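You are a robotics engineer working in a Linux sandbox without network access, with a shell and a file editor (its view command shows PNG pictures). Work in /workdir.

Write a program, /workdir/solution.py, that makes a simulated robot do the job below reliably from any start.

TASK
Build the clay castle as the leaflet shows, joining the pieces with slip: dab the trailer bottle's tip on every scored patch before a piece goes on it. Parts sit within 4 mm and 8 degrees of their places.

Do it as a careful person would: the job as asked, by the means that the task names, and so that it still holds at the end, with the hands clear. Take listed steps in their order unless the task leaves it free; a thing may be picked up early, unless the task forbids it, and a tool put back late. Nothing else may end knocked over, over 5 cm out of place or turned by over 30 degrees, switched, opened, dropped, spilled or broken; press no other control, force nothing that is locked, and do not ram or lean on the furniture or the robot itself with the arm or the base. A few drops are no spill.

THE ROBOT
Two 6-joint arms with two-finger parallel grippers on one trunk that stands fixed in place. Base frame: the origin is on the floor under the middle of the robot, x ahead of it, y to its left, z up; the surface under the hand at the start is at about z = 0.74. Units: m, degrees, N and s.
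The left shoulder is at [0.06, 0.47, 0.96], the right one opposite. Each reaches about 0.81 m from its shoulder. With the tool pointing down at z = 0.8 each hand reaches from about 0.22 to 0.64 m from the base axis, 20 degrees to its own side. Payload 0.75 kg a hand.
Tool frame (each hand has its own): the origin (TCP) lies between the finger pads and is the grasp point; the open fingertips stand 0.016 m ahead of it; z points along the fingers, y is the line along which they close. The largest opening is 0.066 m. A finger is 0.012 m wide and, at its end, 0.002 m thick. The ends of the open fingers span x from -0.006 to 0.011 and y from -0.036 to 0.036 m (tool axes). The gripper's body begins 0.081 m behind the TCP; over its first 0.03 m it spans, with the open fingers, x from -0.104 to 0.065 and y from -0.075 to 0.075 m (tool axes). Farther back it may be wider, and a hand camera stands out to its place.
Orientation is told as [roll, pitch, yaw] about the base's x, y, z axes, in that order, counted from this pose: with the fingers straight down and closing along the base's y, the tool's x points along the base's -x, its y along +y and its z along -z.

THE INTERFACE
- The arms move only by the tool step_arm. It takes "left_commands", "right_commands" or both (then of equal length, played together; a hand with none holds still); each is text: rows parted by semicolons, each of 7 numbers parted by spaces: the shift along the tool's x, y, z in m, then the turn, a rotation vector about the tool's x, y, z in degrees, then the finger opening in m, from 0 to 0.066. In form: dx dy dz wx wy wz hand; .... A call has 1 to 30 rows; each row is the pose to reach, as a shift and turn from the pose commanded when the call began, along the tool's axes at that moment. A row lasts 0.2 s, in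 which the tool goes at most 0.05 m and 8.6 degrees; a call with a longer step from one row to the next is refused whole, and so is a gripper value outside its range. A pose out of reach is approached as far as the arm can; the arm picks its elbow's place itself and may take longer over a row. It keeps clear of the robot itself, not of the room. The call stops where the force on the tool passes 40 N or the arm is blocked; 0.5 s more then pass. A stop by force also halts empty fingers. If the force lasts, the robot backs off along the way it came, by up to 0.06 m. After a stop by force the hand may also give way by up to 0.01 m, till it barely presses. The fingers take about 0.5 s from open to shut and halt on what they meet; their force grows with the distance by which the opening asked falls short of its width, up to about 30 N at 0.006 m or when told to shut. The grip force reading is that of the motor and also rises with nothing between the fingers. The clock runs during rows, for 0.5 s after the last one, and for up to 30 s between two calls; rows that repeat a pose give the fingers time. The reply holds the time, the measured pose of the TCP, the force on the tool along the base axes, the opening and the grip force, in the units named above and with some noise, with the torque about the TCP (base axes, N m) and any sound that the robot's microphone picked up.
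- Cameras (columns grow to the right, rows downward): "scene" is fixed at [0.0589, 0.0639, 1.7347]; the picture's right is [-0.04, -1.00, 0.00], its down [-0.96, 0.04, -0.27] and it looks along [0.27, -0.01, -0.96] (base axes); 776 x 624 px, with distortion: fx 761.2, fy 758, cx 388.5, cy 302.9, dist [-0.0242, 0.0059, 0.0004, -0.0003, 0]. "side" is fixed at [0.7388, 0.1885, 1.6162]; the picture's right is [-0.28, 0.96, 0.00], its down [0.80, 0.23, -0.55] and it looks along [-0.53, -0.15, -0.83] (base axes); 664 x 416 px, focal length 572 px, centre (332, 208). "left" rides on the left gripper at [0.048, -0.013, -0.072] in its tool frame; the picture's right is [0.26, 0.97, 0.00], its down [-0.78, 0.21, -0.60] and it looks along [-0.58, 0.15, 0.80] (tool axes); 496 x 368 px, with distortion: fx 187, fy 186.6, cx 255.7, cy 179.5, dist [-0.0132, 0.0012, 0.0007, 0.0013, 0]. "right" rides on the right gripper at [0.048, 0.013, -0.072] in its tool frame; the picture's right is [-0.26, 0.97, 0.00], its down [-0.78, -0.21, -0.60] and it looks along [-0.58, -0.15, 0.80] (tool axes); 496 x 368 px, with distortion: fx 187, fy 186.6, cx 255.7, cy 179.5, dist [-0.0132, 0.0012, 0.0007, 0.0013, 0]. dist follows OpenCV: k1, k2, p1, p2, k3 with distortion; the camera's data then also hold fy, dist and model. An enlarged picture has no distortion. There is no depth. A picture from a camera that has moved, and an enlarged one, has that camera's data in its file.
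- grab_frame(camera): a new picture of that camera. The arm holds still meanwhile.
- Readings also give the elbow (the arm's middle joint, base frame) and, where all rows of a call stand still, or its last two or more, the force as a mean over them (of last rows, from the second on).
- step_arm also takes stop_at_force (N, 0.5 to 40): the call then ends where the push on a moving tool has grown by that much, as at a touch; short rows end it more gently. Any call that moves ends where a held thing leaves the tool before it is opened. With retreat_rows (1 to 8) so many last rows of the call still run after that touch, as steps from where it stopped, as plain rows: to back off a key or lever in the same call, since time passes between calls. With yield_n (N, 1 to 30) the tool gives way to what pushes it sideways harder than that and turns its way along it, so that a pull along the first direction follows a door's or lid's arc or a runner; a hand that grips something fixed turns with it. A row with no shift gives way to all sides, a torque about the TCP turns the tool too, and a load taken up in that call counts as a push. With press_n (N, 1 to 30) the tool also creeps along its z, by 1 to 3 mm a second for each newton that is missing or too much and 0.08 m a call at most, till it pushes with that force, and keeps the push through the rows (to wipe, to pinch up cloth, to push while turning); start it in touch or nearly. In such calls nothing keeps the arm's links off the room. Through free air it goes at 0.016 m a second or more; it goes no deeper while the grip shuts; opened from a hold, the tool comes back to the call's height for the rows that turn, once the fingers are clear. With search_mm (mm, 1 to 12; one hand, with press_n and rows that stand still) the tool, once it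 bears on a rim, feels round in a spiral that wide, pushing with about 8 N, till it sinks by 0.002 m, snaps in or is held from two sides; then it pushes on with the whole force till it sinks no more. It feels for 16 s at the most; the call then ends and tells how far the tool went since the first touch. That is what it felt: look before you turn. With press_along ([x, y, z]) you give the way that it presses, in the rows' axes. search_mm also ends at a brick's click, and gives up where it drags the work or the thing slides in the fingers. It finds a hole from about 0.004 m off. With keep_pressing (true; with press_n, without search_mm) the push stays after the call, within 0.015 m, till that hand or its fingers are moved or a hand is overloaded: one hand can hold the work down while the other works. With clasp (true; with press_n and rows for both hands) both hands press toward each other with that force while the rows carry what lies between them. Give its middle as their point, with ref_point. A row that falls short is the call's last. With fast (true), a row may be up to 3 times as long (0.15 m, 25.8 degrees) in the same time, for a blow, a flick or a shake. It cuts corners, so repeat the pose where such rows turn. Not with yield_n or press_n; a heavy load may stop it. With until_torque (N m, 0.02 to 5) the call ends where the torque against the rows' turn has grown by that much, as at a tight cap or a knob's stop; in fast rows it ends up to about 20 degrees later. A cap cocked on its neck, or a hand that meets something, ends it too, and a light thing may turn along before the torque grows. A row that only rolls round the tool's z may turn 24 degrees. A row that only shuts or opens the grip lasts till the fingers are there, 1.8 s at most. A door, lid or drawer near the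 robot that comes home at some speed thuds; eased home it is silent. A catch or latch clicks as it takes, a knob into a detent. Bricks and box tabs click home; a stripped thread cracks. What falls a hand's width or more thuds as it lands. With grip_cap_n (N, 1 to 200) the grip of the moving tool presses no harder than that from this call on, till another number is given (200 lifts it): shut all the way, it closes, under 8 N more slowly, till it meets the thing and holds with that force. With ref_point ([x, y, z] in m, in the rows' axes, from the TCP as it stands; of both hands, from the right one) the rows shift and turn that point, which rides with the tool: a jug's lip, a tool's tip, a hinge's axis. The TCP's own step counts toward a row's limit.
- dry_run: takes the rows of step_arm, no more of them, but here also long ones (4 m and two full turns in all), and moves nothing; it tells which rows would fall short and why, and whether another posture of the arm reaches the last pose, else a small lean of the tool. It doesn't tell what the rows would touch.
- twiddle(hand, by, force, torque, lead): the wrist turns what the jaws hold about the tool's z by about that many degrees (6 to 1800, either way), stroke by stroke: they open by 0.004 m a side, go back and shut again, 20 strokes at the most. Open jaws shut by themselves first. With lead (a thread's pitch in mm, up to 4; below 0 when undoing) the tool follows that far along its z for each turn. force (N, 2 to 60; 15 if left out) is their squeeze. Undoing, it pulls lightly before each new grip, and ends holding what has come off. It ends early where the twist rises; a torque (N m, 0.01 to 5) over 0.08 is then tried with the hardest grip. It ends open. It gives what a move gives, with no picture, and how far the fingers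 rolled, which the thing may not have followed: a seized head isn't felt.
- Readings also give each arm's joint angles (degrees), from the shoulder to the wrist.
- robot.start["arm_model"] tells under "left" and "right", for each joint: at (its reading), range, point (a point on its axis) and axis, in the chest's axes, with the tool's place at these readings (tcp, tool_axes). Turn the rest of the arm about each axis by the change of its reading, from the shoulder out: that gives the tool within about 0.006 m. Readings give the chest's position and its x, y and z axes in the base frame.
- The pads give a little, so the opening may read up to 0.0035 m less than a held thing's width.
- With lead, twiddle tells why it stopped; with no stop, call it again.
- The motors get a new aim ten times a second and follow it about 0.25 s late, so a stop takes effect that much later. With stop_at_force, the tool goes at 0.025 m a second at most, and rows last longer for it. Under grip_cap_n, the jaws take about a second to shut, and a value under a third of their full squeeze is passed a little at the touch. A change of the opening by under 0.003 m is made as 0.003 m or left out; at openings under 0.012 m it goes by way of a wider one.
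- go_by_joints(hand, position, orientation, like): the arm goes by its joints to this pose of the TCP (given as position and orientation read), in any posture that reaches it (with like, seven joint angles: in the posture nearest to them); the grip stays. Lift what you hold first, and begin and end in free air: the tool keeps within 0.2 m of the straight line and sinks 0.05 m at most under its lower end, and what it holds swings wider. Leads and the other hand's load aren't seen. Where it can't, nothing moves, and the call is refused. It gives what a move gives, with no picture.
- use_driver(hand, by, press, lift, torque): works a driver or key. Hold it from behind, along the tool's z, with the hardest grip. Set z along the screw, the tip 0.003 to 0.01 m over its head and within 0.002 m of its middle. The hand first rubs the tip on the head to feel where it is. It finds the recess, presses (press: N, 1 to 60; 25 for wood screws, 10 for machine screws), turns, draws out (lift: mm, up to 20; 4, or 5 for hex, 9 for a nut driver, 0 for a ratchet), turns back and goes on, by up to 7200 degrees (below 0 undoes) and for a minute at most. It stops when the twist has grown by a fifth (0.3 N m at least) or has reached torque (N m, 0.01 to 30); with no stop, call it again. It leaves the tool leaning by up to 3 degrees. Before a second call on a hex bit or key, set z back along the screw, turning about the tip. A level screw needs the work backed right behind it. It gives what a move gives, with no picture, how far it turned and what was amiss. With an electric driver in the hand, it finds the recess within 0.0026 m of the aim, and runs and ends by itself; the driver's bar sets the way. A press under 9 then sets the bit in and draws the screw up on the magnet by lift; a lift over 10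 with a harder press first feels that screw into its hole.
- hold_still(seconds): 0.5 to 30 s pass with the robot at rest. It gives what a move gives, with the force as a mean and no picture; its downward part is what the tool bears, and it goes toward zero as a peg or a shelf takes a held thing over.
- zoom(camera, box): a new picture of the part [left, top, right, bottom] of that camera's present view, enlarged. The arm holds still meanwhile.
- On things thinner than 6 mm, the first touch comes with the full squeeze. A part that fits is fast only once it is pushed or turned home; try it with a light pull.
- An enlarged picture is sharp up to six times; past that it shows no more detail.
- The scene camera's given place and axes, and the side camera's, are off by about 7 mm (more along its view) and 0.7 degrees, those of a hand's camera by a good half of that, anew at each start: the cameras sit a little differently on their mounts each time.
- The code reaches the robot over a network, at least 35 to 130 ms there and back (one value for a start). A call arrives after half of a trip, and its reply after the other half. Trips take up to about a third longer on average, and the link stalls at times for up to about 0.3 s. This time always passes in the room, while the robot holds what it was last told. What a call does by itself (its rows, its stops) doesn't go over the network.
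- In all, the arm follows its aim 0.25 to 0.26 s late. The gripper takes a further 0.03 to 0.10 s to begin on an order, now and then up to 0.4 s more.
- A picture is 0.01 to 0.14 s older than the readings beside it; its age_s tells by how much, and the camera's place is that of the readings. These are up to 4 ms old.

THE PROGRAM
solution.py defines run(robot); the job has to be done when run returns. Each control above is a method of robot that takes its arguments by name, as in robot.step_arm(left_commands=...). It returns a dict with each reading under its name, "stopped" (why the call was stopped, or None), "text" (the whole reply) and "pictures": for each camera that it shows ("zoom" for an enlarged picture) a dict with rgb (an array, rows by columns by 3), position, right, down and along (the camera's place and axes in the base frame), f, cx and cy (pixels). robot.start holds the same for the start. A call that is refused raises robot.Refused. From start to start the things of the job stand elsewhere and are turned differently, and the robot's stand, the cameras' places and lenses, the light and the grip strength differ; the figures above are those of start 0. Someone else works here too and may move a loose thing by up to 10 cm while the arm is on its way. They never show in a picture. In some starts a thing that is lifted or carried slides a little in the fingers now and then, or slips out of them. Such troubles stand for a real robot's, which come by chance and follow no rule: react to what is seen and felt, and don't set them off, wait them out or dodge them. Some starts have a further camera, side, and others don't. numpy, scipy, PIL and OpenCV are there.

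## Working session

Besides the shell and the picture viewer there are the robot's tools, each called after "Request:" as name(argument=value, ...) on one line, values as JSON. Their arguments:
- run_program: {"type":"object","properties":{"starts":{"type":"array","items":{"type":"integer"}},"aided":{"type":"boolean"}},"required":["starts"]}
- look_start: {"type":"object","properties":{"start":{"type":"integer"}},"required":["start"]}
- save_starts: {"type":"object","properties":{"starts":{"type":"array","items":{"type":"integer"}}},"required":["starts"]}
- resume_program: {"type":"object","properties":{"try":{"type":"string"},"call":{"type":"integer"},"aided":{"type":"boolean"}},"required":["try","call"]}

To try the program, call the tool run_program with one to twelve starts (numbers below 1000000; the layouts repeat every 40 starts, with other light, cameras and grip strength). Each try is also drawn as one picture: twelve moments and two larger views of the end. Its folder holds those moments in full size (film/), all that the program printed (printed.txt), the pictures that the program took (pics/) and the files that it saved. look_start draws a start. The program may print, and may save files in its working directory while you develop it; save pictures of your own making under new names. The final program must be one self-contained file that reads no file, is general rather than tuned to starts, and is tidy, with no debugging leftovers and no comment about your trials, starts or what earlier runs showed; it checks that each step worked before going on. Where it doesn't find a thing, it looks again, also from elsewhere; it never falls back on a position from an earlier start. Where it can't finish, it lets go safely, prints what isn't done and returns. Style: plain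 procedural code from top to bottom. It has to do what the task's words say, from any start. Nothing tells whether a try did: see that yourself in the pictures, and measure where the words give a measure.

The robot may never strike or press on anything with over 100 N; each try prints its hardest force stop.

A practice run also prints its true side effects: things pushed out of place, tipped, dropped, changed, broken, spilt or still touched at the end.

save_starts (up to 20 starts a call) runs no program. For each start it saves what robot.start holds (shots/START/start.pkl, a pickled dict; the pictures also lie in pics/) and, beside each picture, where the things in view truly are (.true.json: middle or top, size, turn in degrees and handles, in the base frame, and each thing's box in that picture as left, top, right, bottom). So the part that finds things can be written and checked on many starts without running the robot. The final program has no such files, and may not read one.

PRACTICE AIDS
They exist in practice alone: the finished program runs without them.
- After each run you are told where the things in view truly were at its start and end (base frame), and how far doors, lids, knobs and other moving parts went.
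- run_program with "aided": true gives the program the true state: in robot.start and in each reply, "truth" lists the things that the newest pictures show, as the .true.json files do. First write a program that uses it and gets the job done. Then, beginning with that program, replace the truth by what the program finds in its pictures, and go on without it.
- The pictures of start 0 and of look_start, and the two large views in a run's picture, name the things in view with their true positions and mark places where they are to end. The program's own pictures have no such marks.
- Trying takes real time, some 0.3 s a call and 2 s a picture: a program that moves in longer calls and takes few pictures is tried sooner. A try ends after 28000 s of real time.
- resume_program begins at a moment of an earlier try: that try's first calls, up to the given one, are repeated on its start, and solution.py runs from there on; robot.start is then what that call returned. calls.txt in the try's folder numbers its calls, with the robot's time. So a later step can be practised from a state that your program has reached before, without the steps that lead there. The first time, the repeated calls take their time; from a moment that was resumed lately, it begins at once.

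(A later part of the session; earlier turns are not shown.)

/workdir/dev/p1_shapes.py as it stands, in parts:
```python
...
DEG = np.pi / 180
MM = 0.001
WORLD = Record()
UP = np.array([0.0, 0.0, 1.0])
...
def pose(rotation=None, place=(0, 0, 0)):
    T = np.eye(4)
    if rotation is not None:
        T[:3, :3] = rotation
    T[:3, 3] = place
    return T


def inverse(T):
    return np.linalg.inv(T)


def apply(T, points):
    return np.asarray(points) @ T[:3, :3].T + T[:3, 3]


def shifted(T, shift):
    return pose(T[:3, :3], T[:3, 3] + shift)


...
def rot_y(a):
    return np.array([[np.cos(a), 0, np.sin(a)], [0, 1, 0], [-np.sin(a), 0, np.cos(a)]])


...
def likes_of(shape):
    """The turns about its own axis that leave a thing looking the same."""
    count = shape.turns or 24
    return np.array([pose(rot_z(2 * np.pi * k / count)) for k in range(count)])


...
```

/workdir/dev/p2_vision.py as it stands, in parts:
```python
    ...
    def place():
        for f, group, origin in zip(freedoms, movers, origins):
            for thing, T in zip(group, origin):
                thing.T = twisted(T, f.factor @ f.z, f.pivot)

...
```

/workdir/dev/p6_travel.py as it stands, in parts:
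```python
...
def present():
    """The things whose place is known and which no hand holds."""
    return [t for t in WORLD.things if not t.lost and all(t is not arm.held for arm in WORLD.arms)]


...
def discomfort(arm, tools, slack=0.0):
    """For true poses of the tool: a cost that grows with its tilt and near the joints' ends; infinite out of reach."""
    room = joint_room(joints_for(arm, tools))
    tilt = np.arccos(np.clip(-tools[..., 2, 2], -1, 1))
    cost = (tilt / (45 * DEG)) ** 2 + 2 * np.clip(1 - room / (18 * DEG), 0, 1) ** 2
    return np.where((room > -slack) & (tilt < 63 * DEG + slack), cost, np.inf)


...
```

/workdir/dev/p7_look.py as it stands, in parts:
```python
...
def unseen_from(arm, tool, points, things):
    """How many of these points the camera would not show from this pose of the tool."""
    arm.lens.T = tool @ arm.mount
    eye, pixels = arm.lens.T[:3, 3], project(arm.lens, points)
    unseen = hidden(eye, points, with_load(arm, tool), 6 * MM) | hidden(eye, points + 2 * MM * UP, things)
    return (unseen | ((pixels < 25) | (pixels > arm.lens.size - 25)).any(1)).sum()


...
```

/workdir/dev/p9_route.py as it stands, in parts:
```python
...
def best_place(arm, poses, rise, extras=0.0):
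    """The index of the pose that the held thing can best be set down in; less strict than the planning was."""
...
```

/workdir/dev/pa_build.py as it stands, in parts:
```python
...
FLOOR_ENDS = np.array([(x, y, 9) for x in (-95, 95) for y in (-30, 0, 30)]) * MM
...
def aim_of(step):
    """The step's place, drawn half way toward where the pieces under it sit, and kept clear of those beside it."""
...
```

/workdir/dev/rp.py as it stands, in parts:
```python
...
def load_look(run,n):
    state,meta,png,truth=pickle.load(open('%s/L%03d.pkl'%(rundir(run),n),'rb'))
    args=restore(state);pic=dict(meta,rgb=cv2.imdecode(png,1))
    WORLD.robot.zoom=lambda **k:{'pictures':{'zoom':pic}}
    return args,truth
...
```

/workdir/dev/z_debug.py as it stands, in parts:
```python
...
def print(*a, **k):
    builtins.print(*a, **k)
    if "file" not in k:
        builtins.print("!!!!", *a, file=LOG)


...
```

View /tmp/a.png

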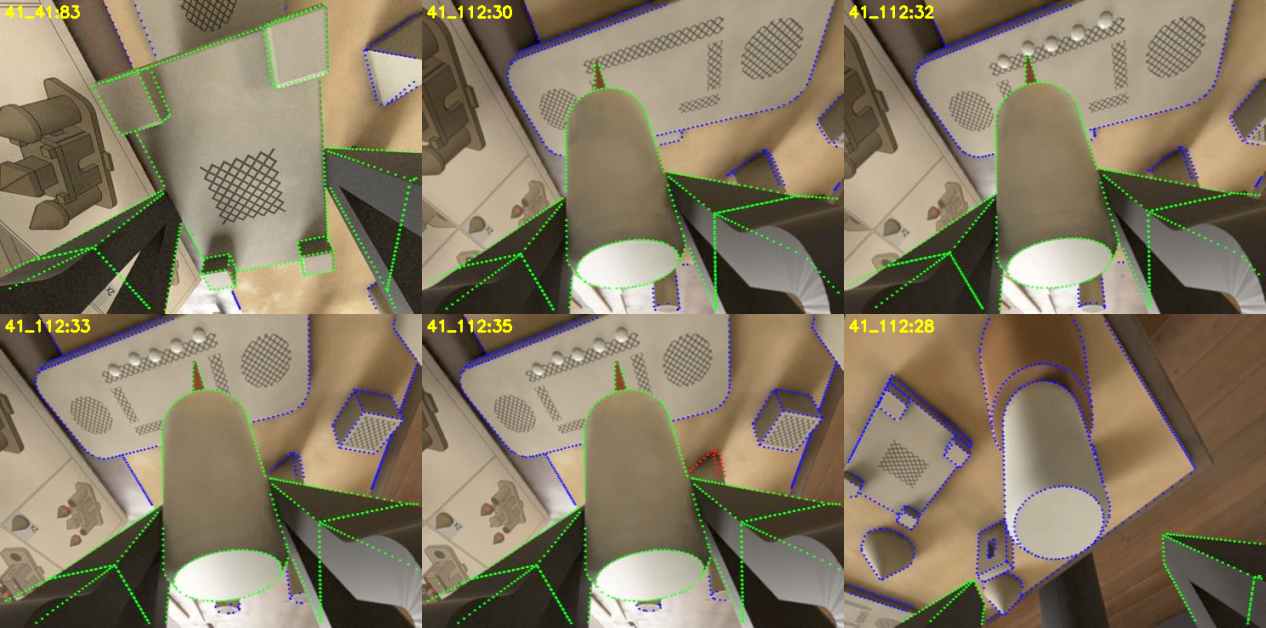

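```bash
cd /workdir/dev; export OMP_NUM_THREADS=1; grep -B5 "752 s\|796 s" ../runs/041_start112/log.txt | cut -c1-170; grep -B4 "306 s" ../runs/041_start74/log.txt | cut -c1-170; grep -B3 "728 s" ../runs/041_start120/log.txt | cut -c1-170;  cat > /tmp/g1.py <<'EOF'
exec(open('/workdir/dev/rp.py').read())
(arm,*_),truth=load_look('041_start41',83)
st=WORLD.rounds[1][0];floor=WORLD.floor
places=aim_of(st)@likes_of(arm.held.shape);place=places[best_place(arm,floor.T@places,st.rise)]
tool=shifted(floor.T@place@inverse(arm.grip),.005*UP)
points, things = apply(WORLD.floor.T, FLOOR_ENDS), present() + WORLD.fixtures
sideways = (-105, -75, -45, -30, -15, 0, 15, 30, 45, 75, 105)
moves = np.array(list(itertools.product(sideways, sideways, (28, 70), (0, 22))))
tools = np.array([shifted(tool @ pose(rot_y(move[3] * DEG)), move[:3] * MM) for move in moves])
d=discomfort(arm,tools);cost = np.linalg.norm(moves[:, :3], axis=1) / 60 + moves[:, 3] / 22 + 0.2 * d
r=sorted((round(cost[i]+u,1),int(u),moves[i].tolist()) for i in range(len(tools)) if d[i]<9 for u in [unseen_from(arm,tools[i],points,things)])
print(r[:6]);print(sorted(r,key=lambda x:x[1])[:4])
EOF
python3 /tmp/g1.py | sed 's/np.float64//g'
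```

```text
[  738 c394 p134]     fingers 0.0 -> 9.1
[  739 c395 p134] join short wall
[  749 c398 p135] L98 r q0.70/0.96 0.1s tool[-0.2 -0.3 0.9][-0.3 0. -0. ] floor(96,0.98,0.72)[ 0.4 -0.2 -0. ][ 0.1 0. -0.2] held(171)[0.1 0.4 0.2][-0.7 -0.6 -0.3] true-mi
[  752 c399 p135]     settle miss [-1.7 -0.7 -3.8][-0.7 0.7 0. ] F [1.3, 0.7, 1.0]
[  752 c400 p136] L99 r q0.71/1.02 0.2s tool[ 0.1 -0.3 -0. ][-0.1 -0. -0.1] held(187)[-0.5 0.2 -4.8][ 1. -3.3 0.5] true-mine [ 0.3  4.9 -4.9]
!!!! 752 s: the short wall cannot be set down there as it is held
--
[  782 c421 p147] L103 r q0.73 0.1s tool[ 0.1 -0.1 0.2][ 0. -0. -0.] short wall(216,0.75,0.69)[ 1.  0.2 -0. ][-0.  0.  2.9]
[  784 c422 p147]     settle miss [-0.8 -0.8 -1.3][-0.1 0. -0.3] F [0.6, 1.4, 1.5]
[  785 c423 p147]     fingers 0.0 -> 9.1
[  787 c424 p147] join short wall
[  796 c427 p148] L104 r q0.86/0.96 0.2s tool[-0.1 0.1 0.9][-0.2 0.  0. ] floor(96,0.98,0.74)[ 0.1 -0. -0. ][0. 0. 0.] held(176)[-0.9 0.6 -3.1][ 0.7 -4.7 0.6] true-mine [
!!!! 796 s: the right arm cannot reach there
[  298 c151 p51] join short wall
[  302 c153 p52] L47 r q0.91/0.83 0.1s tool[ 0.2 -0.3 -0.6][-0. -0.2 -0.1] floor(193,0.85,0.75)[ 0.3 0.1 -0. ][0. 0.1 0.2] held(200)[-0.4 0.4 0. ][-0.8 -0.2 -0.4] true-mi
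[  306 c154 p52]     settle miss [-0.9 0.1 -2.7][-0.2 0.6 0. ] F [2.2, 2.6, 1.8]
[  306 c155 p53] L48 r q0.88/0.96 0.1s tool[-0.1 -0.3 -0.6][0. 0. 0.] held(205)[-0.2 -0.  0.2][ 0. -0.6 0. ] true-mine [-1.1  0.4  1. ]
!!!! 306 s: the short wall cannot be set down there as it is held
[  709 c384 p130] pick spire left tilt 10 at [224.4  -2.4 749.6] cost 1.5
[  726 c387 p130]     settle miss [ 0.8 2. -0.5][-0.1 -0.  0.1] F [0.4, -1.7, 2.6]
[  726 c388 p131] L119 l q0.95 0.1s tool[-0.1 -0.2 0.4][ 0.1 -0.1 0. ] spire(169,0.97,0.90)[-0.2 0.8 -1.3][-0.3 -0.4 -0. ]
!!!! 728 s: the left arm stopped: out of reach
[((6.5), 6, [-15, 0, 28, 0]), ((6.5), 6, [0, -15, 28, 0]), ((6.5), 6, [0, 0, 28, 0]), ((6.6), 6, [-15, -15, 28, 0]), ((6.6), 6, [-15, 15, 28, 0]), ((6.7), 6, [-30, -15, 28, 0])]
[((6.5), 6, [-15, 0, 28, 0]), ((6.5), 6, [0, -15, 28, 0]), ((6.5), 6, [0, 0, 28, 0]), ((6.6), 6, [-15, -15, 28, 0])]
```

```bash
cd /workdir; ls; wc -l dev/p*.py; cat build.sh; ls runs | tail -15
```

```text
__pycache__
build.sh
dev
dev_bak_1
dev_bak_2
dev_bak_3
dev_bak_4
dev_bak_5
mont.py
pics
plans
runs
shots
show.py
solution.py
start0
truth_all.json
   248 dev/p1_shapes.py
   267 dev/p2_vision.py
   260 dev/p3_survey.py
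   188 dev/p4_arm.py
    82 dev/p5_identify.py
   112 dev/p6_travel.py
   216 dev/p7_look.py
   176 dev/p8_locate.py
   208 dev/p9_route.py
   634 dev/pa_build.py
    16 dev/plans.py
  2407 total
#!/bin/sh
# build.sh [dev part...] : concatenate the parts into solution.py
cd /workdir; cat dev/p[0-9a]_*.py "$@" > solution.py; python3 -m py_compile solution.py && wc -l solution.py
040_start111
040_start139
040_start72
040_start80
040_start88
041_start112
041_start120
041_start145
041_start41
041_start55
041_start58
041_start63
041_start73
041_start74
041_start76
```

```bash
cd /workdir; cat dev/pa_build.py
```

```text
# ---------------------------------------------------------------- picking up and setting down

FLOOR_ENDS = np.array([(x, y, 9) for x in (-95, 95) for y in (-30, 0, 30)]) * MM


def clearing_height(piece, tool):
    """How far the fingers must rise from this grasp to be well over the piece."""
    return corners_of(piece)[:, 2].max() - apply(tool, [0, 0, 16 * MM])[2] + 20 * MM


def closed_grip(piece, tool):
    """How a piece sits once the fingers have closed on it from this pose: centred, and flat against the pads."""
    seen = inverse(piece.T) @ tool
    closing, pads = seen[:3, 1], apply(seen, PADS)
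    square = closing * (np.abs(closing) == np.abs(closing).max() if piece.shape.turns else np.array([1, 1, 0]))
    square /= np.linalg.norm(square)
    slide = square * (square @ (piece.shape.middle - pads))
    return inverse(twisted(seen, np.r_[slide, rot_vector(rot_between(closing, square))], pads))


def close_on(arm, piece, width):
    set_fingers(arm, 0)
    if not -5 * MM < arm.opening - width < 3 * MM:
        set_fingers(arm, max(width, arm.opening) + 14 * MM)
        piece.lost = True
        raise Trouble(f"the fingers did not close on the {piece.kind}")
    arm.held, arm.width = piece, width
    arm.grip = arm.first_grip = closed_grip(piece, tool_at(arm))


def pick(piece, carry):
    """Look at the piece from just above, come down around it, close and lift."""
    arm, grasp = carry.arm, carry.grasp
    for thing in present():
        if thing.missed:
            if among(thing, WORLD.pieces):
                refute(thing)
            raise Trouble(f"the {thing.kind} seems to have moved")
    use_arm(arm)
    arm.asked = roomy_opening(piece.T @ grasp, carry.span, without(present(), piece) + [WORLD.leaflet, PLATFORM])
    way = way_out(piece.T @ grasp)
    above = min(clearing_height(piece, piece.T @ grasp), 0.06) * way
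    variant = piece.variants[:1]
    for _ in range(3):
        approach(arm, shifted(piece.T @ grasp, above))
        look(arm, [piece], corners_of(piece))
        if variant and variant[0] is not piece.variants[0]:
            raise Trouble(f"the {piece.kind} lies another way up than it seemed")
        distance, angle = miss_of(tool_at(arm), shifted(piece.T @ grasp, above))
        if distance < 4 * MM and angle < 5 * DEG:
            break
    for attempt in range(3):
        settle(arm, joints_for(arm, piece.T @ grasp), way=way)
        miss = tool_at(arm)[:3, 3] - (piece.T @ grasp)[:3, 3]
        if miss @ way > 7 * MM or attempt == 2 and np.linalg.norm(miss) > 4 * MM:
            raise Trouble(f"the fingers did not get around the {piece.kind}")
        if np.linalg.norm(miss - (miss @ way) * way) < 1.3 * MM and abs(miss @ way) < 1.6 * MM:
            break
    close_on(arm, piece, carry.width)
    back_off(arm, (0.085 if piece is WORLD.bottle else 0.03) * way)


def touch_down(arm, tool, before=()):
    """Lower the tool to this pose and on, till what it holds bears lightly. Gives the height where it touched."""
    for depth in np.array([2.5, 4.7, 7.0, 9.5]) * MM:
        short = settle(arm, joints_for(arm, shifted(tool, -depth * UP)), before, touch=True)
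        if short > 1.3 * MM:
            return short - depth
        before = ()
    raise Trouble(f"the {arm.held.kind} met nothing where it should")


def release(arm, place):
    """Stop pressing, open the fingers, and leave the piece level on its place."""
    piece = arm.held
    send(arm, [links(arm, arm.q - expected_lag(arm, arm.q, 0.3 * arm.way))[2]])
    tool = tool_at(arm)
    T = tool @ arm.grip
    piece.T = pose(rot_between(T[:3, :3] @ place[2, :3], UP) @ T[:3, :3], [*T[:2, 3], place[2, 3]])
    piece.flat, piece.sure, piece.rivals = piece is not WORLD.bottle, True, []
    arm.held = None
    set_fingers(arm, roomy_opening(tool, arm.width, without(present(), piece) + [WORLD.leaflet]))


def rise_from(arm, piece):
    tool = tool_at(arm)
    back_off(arm, min(clearing_height(piece, tool), 0.06) * way_out(tool))


def hover_over(arm, anchor, places, rise, aside, extras=0.0):
    """Carry the held thing over the best of these places (in the anchor's frame) and look. Gives that place."""
    for attempt in range(3):
        place = places[best_place(arm, anchor.T @ places, rise, extras)]
        above = rise * UP + anchor.T[:3, :3] @ aside
        if anchor is WORLD.floor and attempt == 0:
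            view_castle(arm, shifted(anchor.T @ place @ inverse(arm.grip), above - 0.02 * UP))
        approach(arm, shifted(anchor.T @ place @ inverse(arm.grip), above))
        look_at_place(arm, anchor, place)
        distance, angle = miss_of(tool_at(arm) @ arm.grip, shifted(anchor.T @ place, above))
        if distance < 3.5 * MM and angle < 5 * DEG:
            break
    return place


def held_corners(arm):
    return apply(tool_at(arm) @ arm.grip, arm.held.shape.corners)


def look_at_place(arm, anchor, place):
    points = [held_corners(arm), apply(anchor.T @ place, arm.held.shape.corners)]
    points += [corners_of(anchor)] * (anchor is not WORLD.board)
    look(arm, [anchor] * (anchor is WORLD.stand), np.vstack(points), 0.55)
    if anchor.missed:
        raise Trouble(f"the {anchor.kind} seems to have moved")


def go_over(arm, tool, spots):
    """Go to a place above this tool pose from which the camera shows the most of these spots of the castle."""
    points, things = apply(WORLD.floor.T, spots), present() + WORLD.fixtures
    sideways = (-105, -75, -45, -30, -15, 0, 15, 30, 45, 75, 105)
    moves = np.array(list(itertools.product(sideways, sideways, (28, 70), (0, 22))))
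    tools = np.array([shifted(tool @ pose(rot_y(move[3] * DEG)), move[:3] * MM) for move in moves])

    def hindrance(i):
        return unseen_from(arm, tools[i], points, things) if gap(with_load(arm, tools[i]), things) > 9 * MM else np.inf

    cost = np.linalg.norm(moves[:, :3], axis=1) / 60 + moves[:, 3] / 22 + 0.2 * discomfort(arm, tools)
    best, total = cheapest(cost, hindrance)
    goal = joints_for(arm, tools[best]) if total < np.inf else lifted(arm, joints_for(arm, tool), 0.03)
    drive(arm, way_to(arm, goal) + [(goal, 3), (goal, 1)])


def view_castle(arm, tool):
    """Measure the castle's pose from a place above this tool pose where the floor's rim shows well."""
    go_over(arm, tool, FLOOR_ENDS)
    look(arm, [WORLD.floor], np.vstack([held_corners(arm), corners_of(WORLD.floor)]), 0.55)


def put_down(arm, anchor, places, rise=0.025, extras=0.0):
    """Set the held thing down on the board or in the stand."""
    piece, place = arm.held, hover_over(arm, anchor, places, rise, np.zeros(3), extras)
    tool = anchor.T @ place @ inverse(arm.grip)
    if touch_down(arm, tool, [(joints_for(arm, shifted(tool, 0.5 * rise * UP)), 3)]) > 9 * MM:
        raise Trouble(f"the {arm.held.kind} met something on its way down")
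    release(arm, anchor.T @ place)
    piece.lost = piece.kind in SELF_RIGHTING and tilt_of(piece.T) > 20 * DEG
    rise_from(arm, piece)
    if piece.lost:
        raise Trouble(f"the {piece.kind} was let go leaning and has to be found again")


def put_away(arm):
    """Free the hand: the bottle goes into its stand, a piece onto the board."""
    piece = arm.held
    if piece is WORLD.bottle:
        likes = likes_of(piece.shape)
        return put_down(arm, WORLD.stand, IN_STAND @ likes, 0.082, 6 * (1 - likes[:, 0, 0]) ** 0.5)
    places, extras = free_places(piece, present(), True)
    likes = likes_of(piece.shape)
    places = (inverse(WORLD.board.T) @ places[:, None] @ likes).reshape(-1, 4, 4)
    put_down(arm, WORLD.board, places, extras=3 * np.repeat(extras, len(likes)))


def lay_down(arm):
    """The last resort for a thing that sits badly in the fingers: lower it by feel on a free place, and let go."""
    piece = arm.held
    places, costs = free_places(body("cone", np.eye(4)), present(), False)
    tools = np.array([pose(tool_at(arm)[:3, :3], T[:3, 3] + (0.03 + 2 * piece.shape.radius) * UP) for T in places])
    tool = tools[np.argmin(3 * costs + discomfort(arm, tools))] if len(places) else tool_at(arm)
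    approach(arm, tool)
    while settle(arm, joints_for(arm, tool), touch=True) < 3 * MM and tool[2, 3] > BOARD_Z + 0.02:
        tool = shifted(tool, -5 * MM * UP)
    piece.lost, arm.held = True, None
    set_fingers(arm, WIDEST)
    back_off(arm, 0.06 * UP)


def free_hand(arm):
    for _ in range(3):
        try:
            return put_away(arm)
        except Trouble:
            if arm.held is None:
                raise
            back_off(arm, 0.02 * UP)
    lay_down(arm)
    raise Trouble(f"the {arm.name} hand could only lay down what it held")


def move_on_board(piece, carry):
    pick(piece, carry)
    put_down(carry.arm, WORLD.board, inverse(WORLD.board.T) @ carry.place @ likes_of(piece.shape))
    look(carry.arm, [piece], corners_of(piece))


def clear_away(points, works_without):
    """Move the loose piece away that keeps the hand from these points; works_without(pieces) tells which it is."""
    def distance(place):
        return np.linalg.norm((points - place)[:, :2], axis=1).min()

    loose = sorted((t for t in present() if among(t, WORLD.pieces)), key=lambda t: distance(middle_of(t)))
    for count, blocker in enumerate(loose[:6], 1):
        if works_without(loose[:count]):
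            inspect(blocker)
            near = without(present(), blocker)
            places, costs = free_places(blocker, near, False)
            costs += [12 * max(1 - distance(T[:3, 3]) / 0.17, 0) for T in places]
            carry = route(blocker, places, costs, 0.04, near) if len(places) else None
            if carry:
                move_on_board(blocker, carry)
            return carry is not None
    return False


def bring_near(piece, goal, rise, ghosts=()):
    """Set a piece down anew, as often as needed, till one carry takes it to the goal. Gives that carry.

    ghosts stand in for pieces that will be in the castle by then."""
    def route_without(pieces):
        return route(piece, [goal], [0], rise, without(present(), piece, *pieces) + list(ghosts))

    for _ in range(7):
        inspect(piece)
        carry = route_without([])
        if carry is None:
            if not clear_away(np.array([middle_of(piece), goal[:3, 3]]), route_without):
                break
        elif carry.last:
            return carry
        else:
            move_on_board(piece, carry)
    piece.lost = True
    raise Trouble(f"no grasp takes the {piece.kind} to its place")


def aim_of(step):
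    """The step's place, drawn half way toward where the pieces under it sit, and kept clear of those beside it."""
    offsets = [patch.under.seat[:3, 3] - patch.under.place[:3, 3] for patch in step.patches]
    aim = shifted(step.place, np.mean(offsets, 0) * [0.5, 0.5, 0])
    beside = [body(other.kind, other.seat) for other in joined_steps() if other.place[2, 3] == step.place[2, 3]]
    for _ in range(3):
        if gap([body(step.kind, aim)], beside) < 1.6 * MM:
            aim = shifted(aim, step.aside / 10)
    return aim


def join(arm, step):
    """Set the held piece on its place in the castle, look, and set it anew if it stands off."""
    piece, floor = arm.held, WORLD.floor
    place = hover_over(arm, floor, aim_of(step) @ likes_of(piece.shape), step.rise, step.aside)

    def tool_for(shift):
        return shifted(floor.T @ place @ inverse(arm.grip), shift)

    beside = joints_for(arm, tool_for(20 * MM * UP + floor.T[:3, :3] @ step.aside))
    settle(arm, joints_for(arm, tool_for(6 * MM * UP)), [(beside, 1 + int(step.rise / 0.012))])
    look_at_place(arm, floor, place)
    if not stays_wet(step, -10):
        raise Trouble(f"the slip for the {piece.kind} has dried")
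    lead, step.tried = np.zeros(3), piece
    for allowed in np.array([1.0, 1.0, 1.1, 1.3, 1.5, 1.8, 2.2, 2.8]) * MM:
        aim = tool_for(lead)
        touch_down(arm, aim)
        lead = np.clip(0.4 * lead - 0.6 * (tool_at(arm) - aim)[:3, 3] * [1, 1, 0], -1.3 * MM, 1.3 * MM)
        if is_near(piece, tool_at(arm) @ arm.grip, floor.T @ place, allowed):
            release(arm, floor.T @ place)
            if seat_seen(arm, piece) is None or is_near(piece, piece.T, floor.T @ place, allowed + 0.7 * MM):
                rise_from(arm, piece)
                if confirm(arm, step, piece, 3.8 * MM):
                    return
                settle(arm, joints_for(arm, piece.T @ inverse(arm.grip)))
            close_on(arm, piece, arm.width)
        look_at_place(arm, floor, place)
    raise Trouble(f"the {piece.kind} does not settle on its place")


def seat_seen(arm, piece, widest=1.0):
    """Look how a piece stands on the castle; None if the picture does not tell."""
    try:
        look(arm, [piece, WORLD.floor], corners_of(piece, WORLD.floor), 0.55, widest=widest)
    except Trouble:
        return None
    return inverse(WORLD.floor.T) @ piece.T


def is_seated(step, piece, seat, allowed):
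    return any(is_near(piece, seat, place, allowed) for place in step.place @ likes_of(piece.shape))


def confirm(arm, step, piece, allowed):
    """Look at a piece that was set on the castle; if it stands in its place, it is part of the castle from now on."""
    floor = WORLD.floor
    before, seat = inverse(floor.T) @ piece.T, seat_seen(arm, piece)
    if seat is None:
        raise Trouble(f"the {piece.kind} is not seen on the castle")
    if miss_of(seat, before)[0] < 2 * MM:
        seat = twisted(seat, 0.35 * twist_between(seat, before), seat[:3, 3])
    if not is_seated(step, piece, seat, allowed):
        return False
    step.seat, step.joined, step.good = seat, WORLD.time, is_seated(step, piece, seat, 4.2 * MM)
    WORLD.things, WORLD.pieces = without(WORLD.things, piece), without(WORLD.pieces, piece)
    shape_castle()
    return True


def joined_steps():
    return [step for step in itertools.chain(*WORLD.rounds) if step.joined]


def shape_castle():
    """The floor's solid takes in the pieces that are joined to it."""
    parts = [convex(apply(step.seat, part.corners) / MM)
             for step in joined_steps() for part in SHAPES[step.kind].parts]
    WORLD.floor.shape = SHAPES["floor"] = solid(BARE_FLOOR.parts + parts, turns=1)


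def measure_castle(arm, side):
    """Look at the whole castle from one side, and measure each piece's seat anew against the floor's rim."""
    floor, steps = WORLD.floor, joined_steps()
    top = apply(floor.T, [0, 0, 0.5 * floor.shape.height])
    go_view(arm, top, 0.15 + 0.5 * floor.shape.height, UP + 0.4 * side * floor.T[:3, 1], apply(floor.T, FLOOR_ENDS))
    view = look(arm, [floor], corners_of(floor), 0.4)
    plate, pieces = body("bare floor", floor.T), [body(step.kind, floor.T @ step.seat) for step in steps]
    freedoms = [freedom([piece], loose_spread(piece, 0.7)) for piece in pieces]
    fit(view, [plate] + pieces, [freedom(None, spread(2, 0.25), top)] + freedoms, [PLATFORM, WORLD.leaflet],
        without(present(), floor), 3, False)
    for step, piece in zip(steps, pieces):
        change = twist_between(step.seat, inverse(floor.T) @ piece.T)
        step.seat = twisted(step.seat, 0.6 * change * (min(plate.firm, piece.match) > 0.45), step.seat[:3, 3])
    shape_castle()


def review(step):
    """After a trouble, see whether the piece that was being set down stands on its patch; then its slip has set."""
    piece, goal, step.tried = step.tried, WORLD.floor.T @ step.place, None
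    if piece.lost or np.linalg.norm(piece.T[:3, 3] - goal[:3, 3]) < 0.02:
        arm, last = nearest_arm(goal[:3, 3]), (piece.T, piece.lost)
        use_arm(arm)
        for turn in (0, 50, -50):
            outward = rot_z(turn * DEG) @ np.where(step.place[:2, 3].any(), np.sign(step.place[:3, 3]), -1) * [1, 1, 0]
            piece.T, piece.lost = WORLD.floor.T @ step.place, False
            go_view(arm, middle_of(piece), 0.17, UP + 0.6 * WORLD.floor.T[:3, :3] @ outward)
            if seat_seen(arm, piece, 2.5) is not None and confirm(arm, step, piece, 14 * MM):
                return
        piece.T, piece.lost = last


def is_near(piece, T, goal, allowed):
    twist = twist_between(goal, T)
    return (np.linalg.norm(twist[:2]) < allowed and abs(twist[2]) < 4 * MM and np.linalg.norm(twist[3:5]) < 5 * DEG
            and abs(twist[5]) * (piece.shape.turns > 0) < 1.5 * DEG + allowed * 1.2 * DEG / MM)


# ---------------------------------------------------------------- slip

SLIP_LIFE, SETTING_TIME, CARRY_TIME = 210.0, 35.0, 30.0


def dab_spots(patch):
    x, y, z, half_x, half_y = patch
    if half_x == half_y:
        offsets = [(7 * MM * np.cos(a), 7 * MM * np.sin(a)) for a in np.array([90, 210, 330]) * DEG]
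    else:
        reach = 0.75 * max(half_x, half_y)
        offsets = np.outer(np.linspace(-reach, reach, 3 if reach < 0.02 else 5), [half_x > half_y, half_x < half_y])
    return np.array([(x + dx, y + dy, z) for dx, dy in offsets])


def tip_in_view(arm, grip):
    arm.lens.T = arm.mount
    pixel = project(arm.lens, grip[:3, 3])
    return ((pixel > 8) & (pixel < arm.lens.size - 8)).all()


def dab_turn(arm, grip, spots, things):
    """How to hold the bottle at these spots: in reach, clear of the castle, its tip in view. Gives the cost too."""
    leans = [np.eye(3)] + [rot_about(np.array([np.cos(a), np.sin(a), 0]) * tilt * DEG)
                           for tilt in (8, 16, 24, 32, 42) for a in np.arange(12) * np.pi / 6]
    turns = np.array([lean @ rot_z(yaw * DEG) for lean in leans for yaw in range(0, 360, 15)])
    bottles = np.tile(np.eye(4), (len(turns), len(spots), 1, 1))
    bottles[..., :3, :3], bottles[..., :3, 3] = turns[:, None], spots
    tools = bottles @ inverse(grip)
    cost = hand_costs(arm, tools, 0.02).max(1) + (np.arccos(turns[:, 2, 2].clip(-1, 1)) / (28 * DEG)) ** 2
    cost += 0.2 * np.nan_to_num(np.abs(joints_for(arm, tools[:, 0]) - arm.q).max(1))

    def hindrance(i):
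        near = 9 * MM
        for tool, T in zip(tools[i], bottles[i]):
            near = min(gap([body("bottle but its tip", T)], things, near),
                       gap(hand_solids(tool, 0.04), things, near + 3 * MM) - 3 * MM)
            if near < 3 * MM:
                return np.inf
        unseen = hidden(apply(tools[i, 0], arm.mount[:3, 3]), spots + 3 * MM * UP, things, 1 * MM)
        return 4 * (1 - near / (9 * MM)) + 1.5 * unseen.mean()

    best, total = cheapest(cost, hindrance)
    return turns[best], total


def bottle_carry(arm, patches, left_out=()):
    """The grasp of the bottle in its stand that serves these patches best; None if none serves the first."""
    bottle, grasps = WORLD.bottle, grasps_of("bottle")
    things = without(present(), bottle, *left_out) + [WORLD.leaflet, PLATFORM]
    slants = np.arctan2(-grasps.T[:, 2, 0], -grasps.T[:, 2, 2]) / DEG
    likings = grasps.cost + np.abs(slants - 20) / 30 + [1.5 - 1.5 * tip_in_view(arm, inverse(T)) for T in grasps.T]
    best = Record(cost=np.inf)
    for g in sorted(np.flatnonzero((slants > 15) & (slants < 55)), key=lambda g: likings[g]):
        tools = bottle.T @ likes_of(bottle.shape) @ grasps.T[g]
        like, cost = cheapest(hand_costs(arm, tools, 0.085), lambda i: crowding(tools[i], 0.04, things, 0.085))
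        cost = cost / 2 + likings[g]
        for k, spots in enumerate(patches):
            if cost < best.cost:
                trouble = dab_turn(arm, inverse(grasps.T[g]), spots, things)[1]
                cost += max(trouble - 1.5, 0) if trouble < np.inf or k == 0 else 30
        if cost < best.cost:
            best = Record(arm=arm, grasp=inverse(bottle.T) @ tools[like], width=grasps.width[g], span=grasps.width[g],
                          cost=cost)
    return best if best.cost < np.inf else None


def look_at_spots(arm, spots):
    """Look at spots of the castle and at the bottle in the hand."""
    return look(arm, [], np.vstack([apply(WORLD.floor.T, spots), held_corners(arm)]))


def is_bare(view, spot):
    """Whether the score lines still show on a spot of the castle; a drop of slip covers them."""
    grid = np.stack(np.meshgrid(*2 * [np.arange(-16, 17) * 0.4 * MM], [0.7 * MM]), -1)[:, :, 0]
    points, core = apply(WORLD.floor.T, spot + grid), np.s_[11:22, 11:22]
    pixels = project(view, points).astype(np.float32)
    if ((pixels[core] < 3) | (pixels[core] > view.size - 4)).any() or hidden(
            view.T[:3, 3], points[core].reshape(-1, 3), view.riders, 1.5 * MM).any():
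        return False
    light = np.log(cv2.remap(view.rgb, pixels, None, cv2.INTER_CUBIC).mean(2).astype(np.float32) + 10)
    lines = cv2.morphologyEx(cv2.GaussianBlur(light, (0, 0), 0.7), cv2.MORPH_BLACKHAT, np.ones((7, 7), np.uint8))
    return cv2.GaussianBlur(lines, (0, 0), 3.0)[core].min() > 0.06


def dab_patch(arm, spots):
    """Touch these spots of the castle with the bottle's tip till each shows a drop. False if the grip won't do."""
    floor = WORLD.floor
    R, cost = dab_turn(arm, arm.grip, apply(floor.T, spots), present() + [WORLD.leaflet, PLATFORM])
    if cost == np.inf:
        return False
    # A drop leaves the tip just before it touches, while the arm still swings a little about its waist.
    swing = 3 * MM * arm.side * np.cross(UP, floor.T[:3, 3] - shoulder_of(arm))
    spare = len(spots) // 3

    def tool_for(spot, height):
        return pose(R, apply(floor.T, spot) - swing + height * UP) @ inverse(arm.grip)

    view_castle(arm, tool_for(spots[0], 0))
    for attempt in range(3):
        approach(arm, tool_for(spots[0], 8 * MM))
        if tip_in_view(arm, arm.grip):
            look_at_spots(arm, spots)
        depth, before = (1.2 + attempt) * MM, ()
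        for spot in spots:
            short = settle(arm, joints_for(arm, tool_for(spot, -depth)), before, touch=True)
            if short > 8 * MM:
                raise Trouble("the bottle met something on its way down")
            depth -= 0.5 * (short - 1 * MM)
            before = [(joints_for(arm, shifted(tool_at(arm), 9 * MM * UP)), 2)]
        back_off(arm, 15 * MM * UP)
        go_over(arm, tool_for(spots[-1], 0), spots)
        view = look_at_spots(arm, spots)
        spots = np.array([spot for spot in spots if is_bare(view, spot)])
        if len(spots) <= spare * (attempt > 0):
            return True
    raise Trouble("no slip comes onto a patch")


def bring_bottle_home():
    if not bottle_is_home():
        carry = bring_near(WORLD.bottle, WORLD.stand.T @ IN_STAND, 0.082)
        pick(WORLD.bottle, carry)
        put_away(carry.arm)


def dab(patches):
    """Take the bottle, dab these patches, and put it back; with a new grasp where one does not serve for all."""
    bottle, arm = WORLD.bottle, WORLD.arms[1]
    bring_bottle_home()
    for _ in range(len(patches) + 2):
        spots = [apply(WORLD.floor.T @ patch.under.seat, patch.spots) for patch in patches]
        carry = bottle_carry(arm, spots)
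        if carry is None:
            ends = np.array([spots[0][0], middle_of(bottle)])
            if not clear_away(ends, lambda pieces: bottle_carry(arm, spots[:1], pieces)):
                break
            continue
        pick(bottle, carry)
        while patches:
            wait_till(patches[0].under.joined + SETTING_TIME - 10)
            began = WORLD.time
            if not dab_patch(arm, apply(patches[0].under.seat, patches[0].spots)):
                break
            patches.pop(0).dabbed = began + 8
        put_away(arm)
        if not patches:
            return
    raise Trouble("the bottle cannot be brought to a patch")


def wait_till(time):
    while WORLD.time < time:
        take_readings(WORLD.robot.hold_still(seconds=float(np.clip(time - WORLD.time, 0.5, 30))))


# ---------------------------------------------------------------- the job

def leaflet_steps():
    """The steps in the leaflet's order, in rounds that are dabbed together."""
    def step(kind, place, patches, rise=25, aside=(0, 0), yaw=0):
        patches = [Record(under=under, spots=dab_spots(SHAPES[under.kind].scored[i]), dabbed=-np.inf)
                   for under, i in patches]
        return Record(kind=kind, place=pose(rot_z(yaw * DEG), np.array(place) * MM), patches=patches, rise=rise * MM,
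                      aside=np.r_[aside, 0] * MM, tried=None, seat=None, joined=None, good=False)

    floor = Record(kind="floor", place=np.eye(4), seat=np.eye(4), joined=-np.inf)
    back = step("window wall", (0, 22.5, 10), [(floor, 0)])
    sides = [step("short wall", (37 * x, 0, 10), [(floor, i)], 68, (0, -4), 90) for x, i in ((-1, 1), (1, 2))]
    front = step("gate wall", (0, -22.5, 10), [(floor, 3), (floor, 4)], 68, (0, -4))
    roof = step("roof", (0, 0, 65.3), [(back, 0), (front, 0)])
    turret = step("turret", (0, 0, 75.5), [(roof, 0)])
    spire = step("spire", (0, 0, 103.7), [(turret, 0)])
    towers = [step("tower", (68.3 * x, 0, 10), [(floor, i)], 75, (4 * x, 0)) for x, i in ((-1, 5), (1, 6))]
    cones = [step("cone", (68.3 * x, 0, 80.2), [(tower, 0)], 25, (2 * x, 0)) for x, tower in zip((-1, 1), towers)]
    return [[back, *sides, front], [roof], [turret], [spire, *towers], cones]


def stays_wet(step, seconds):
    return all(WORLD.time + seconds - patch.dabbed < SLIP_LIFE for patch in step.patches)


def build_round(steps):
    """Lay the round's pieces ready, dab their patches, and join as many as the slip stays wet for."""
    if steps[0].tried is not None:
        return review(steps[0])
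    for piece in WORLD.pieces:
        if not piece.lost:
            inspect(piece)
    chosen, ghosts = [], []
    for step in steps:
        goal = WORLD.floor.T @ step.place
        free = [t for t in without(WORLD.pieces, *chosen) if t.kind == step.kind and not t.lost]
        if not free:
            raise Trouble(f"a {step.kind} is not found")
        chosen.append(min(free, key=lambda t: np.linalg.norm(t.T[:3, 3] - goal[:3, 3])))
        bring_near(chosen[-1], goal, step.rise, ghosts)
        ghosts.append(body(step.kind, goal))
    if not stays_wet(steps[0], CARRY_TIME):
        dab([patch for k, step in enumerate(steps) if not stays_wet(step, (k + 3) * CARRY_TIME)
             for patch in step.patches])
    for step, piece in zip(steps, chosen):
        if not stays_wet(step, CARRY_TIME):
            return
        carry = bring_near(piece, WORLD.floor.T @ step.place, step.rise)
        pick(piece, carry)
        join(carry.arm, step)
        for side in (-1, 1):
            measure_castle(carry.arm, side)


def recover():
    """At the start and after a trouble: get the hands out of the work, see where everything is, and free the hands."""
    for arm in WORLD.arms:
        if not arm.parked:
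            if arm.held is None and arm.asked == 0:
                arm.asked = 20 * MM
            back_off(arm, (0.085 if arm.held is WORLD.bottle else 0.05) * UP)
    find_things()
    for arm in WORLD.arms:
        if arm.held is not None:
            free_hand(arm)
    for thing in (WORLD.floor, WORLD.stand, WORLD.bottle):
        if thing.lost:
            raise Trouble(f"the {thing.kind} is not found")


def begin(robot):
    WORLD.robot, WORLD.board, WORLD.leaflet = robot, None, None
    WORLD.arms = [new_arm(name, robot.start) for name in ("left", "right")]
    take_readings(robot.start)
    WORLD.things = [body(kind, np.eye(4)) for kind in ("floor", "stand", "bottle", *LONG_WALLS, "roof", "turret",
                                                       "spire", *2 * ["short wall", "tower", "cone"])]
    for thing in WORLD.things:
        thing.lost = True
    WORLD.floor, WORLD.stand, WORLD.bottle, *WORLD.pieces = WORLD.things
    WORLD.fixtures, WORLD.refuted = [TABLE, PLATFORM], []
    WORLD.rounds = leaflet_steps()


def work():
    """Do what is still to do, from wherever the job stands."""
    for arm in WORLD.arms:
        if arm.looks < 3:
            use_arm(arm)
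    for steps in WORLD.rounds:
        while steps[-1].joined is None:
            build_round([step for step in steps if step.joined is None])
    bring_bottle_home()


def finish():
    """Leave the hands empty and clear of the work, let the last join set, and tell what is not done."""
    for arm, _ in itertools.product(WORLD.arms, range(3)):
        try:
            if arm.held is not None:
                free_hand(arm)
            park(arm)
        except (Trouble, WORLD.robot.Refused, ValueError) as trouble:
            print(f"{WORLD.time:.0f} s: {trouble}")
    steps = list(itertools.chain(*WORLD.rounds))
    wait_till(max(step.joined or 0 for step in steps) + SETTING_TIME)
    for step in steps:
        if not step.good:
            print(f"Not done: a {step.kind} {'sits off its place' if step.joined else 'is not on the castle'}.")
    if WORLD.bottle.lost or not bottle_is_home():
        print("Not done: the bottle is not in its stand.")


def run(robot):
    begin(robot)
    for _ in range(20):
        try:
            recover()
            work()
            break
        except (Trouble, robot.Refused, ValueError) as trouble:
            print(f"{WORLD.time:.0f} s: {trouble}")
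    finish()
```

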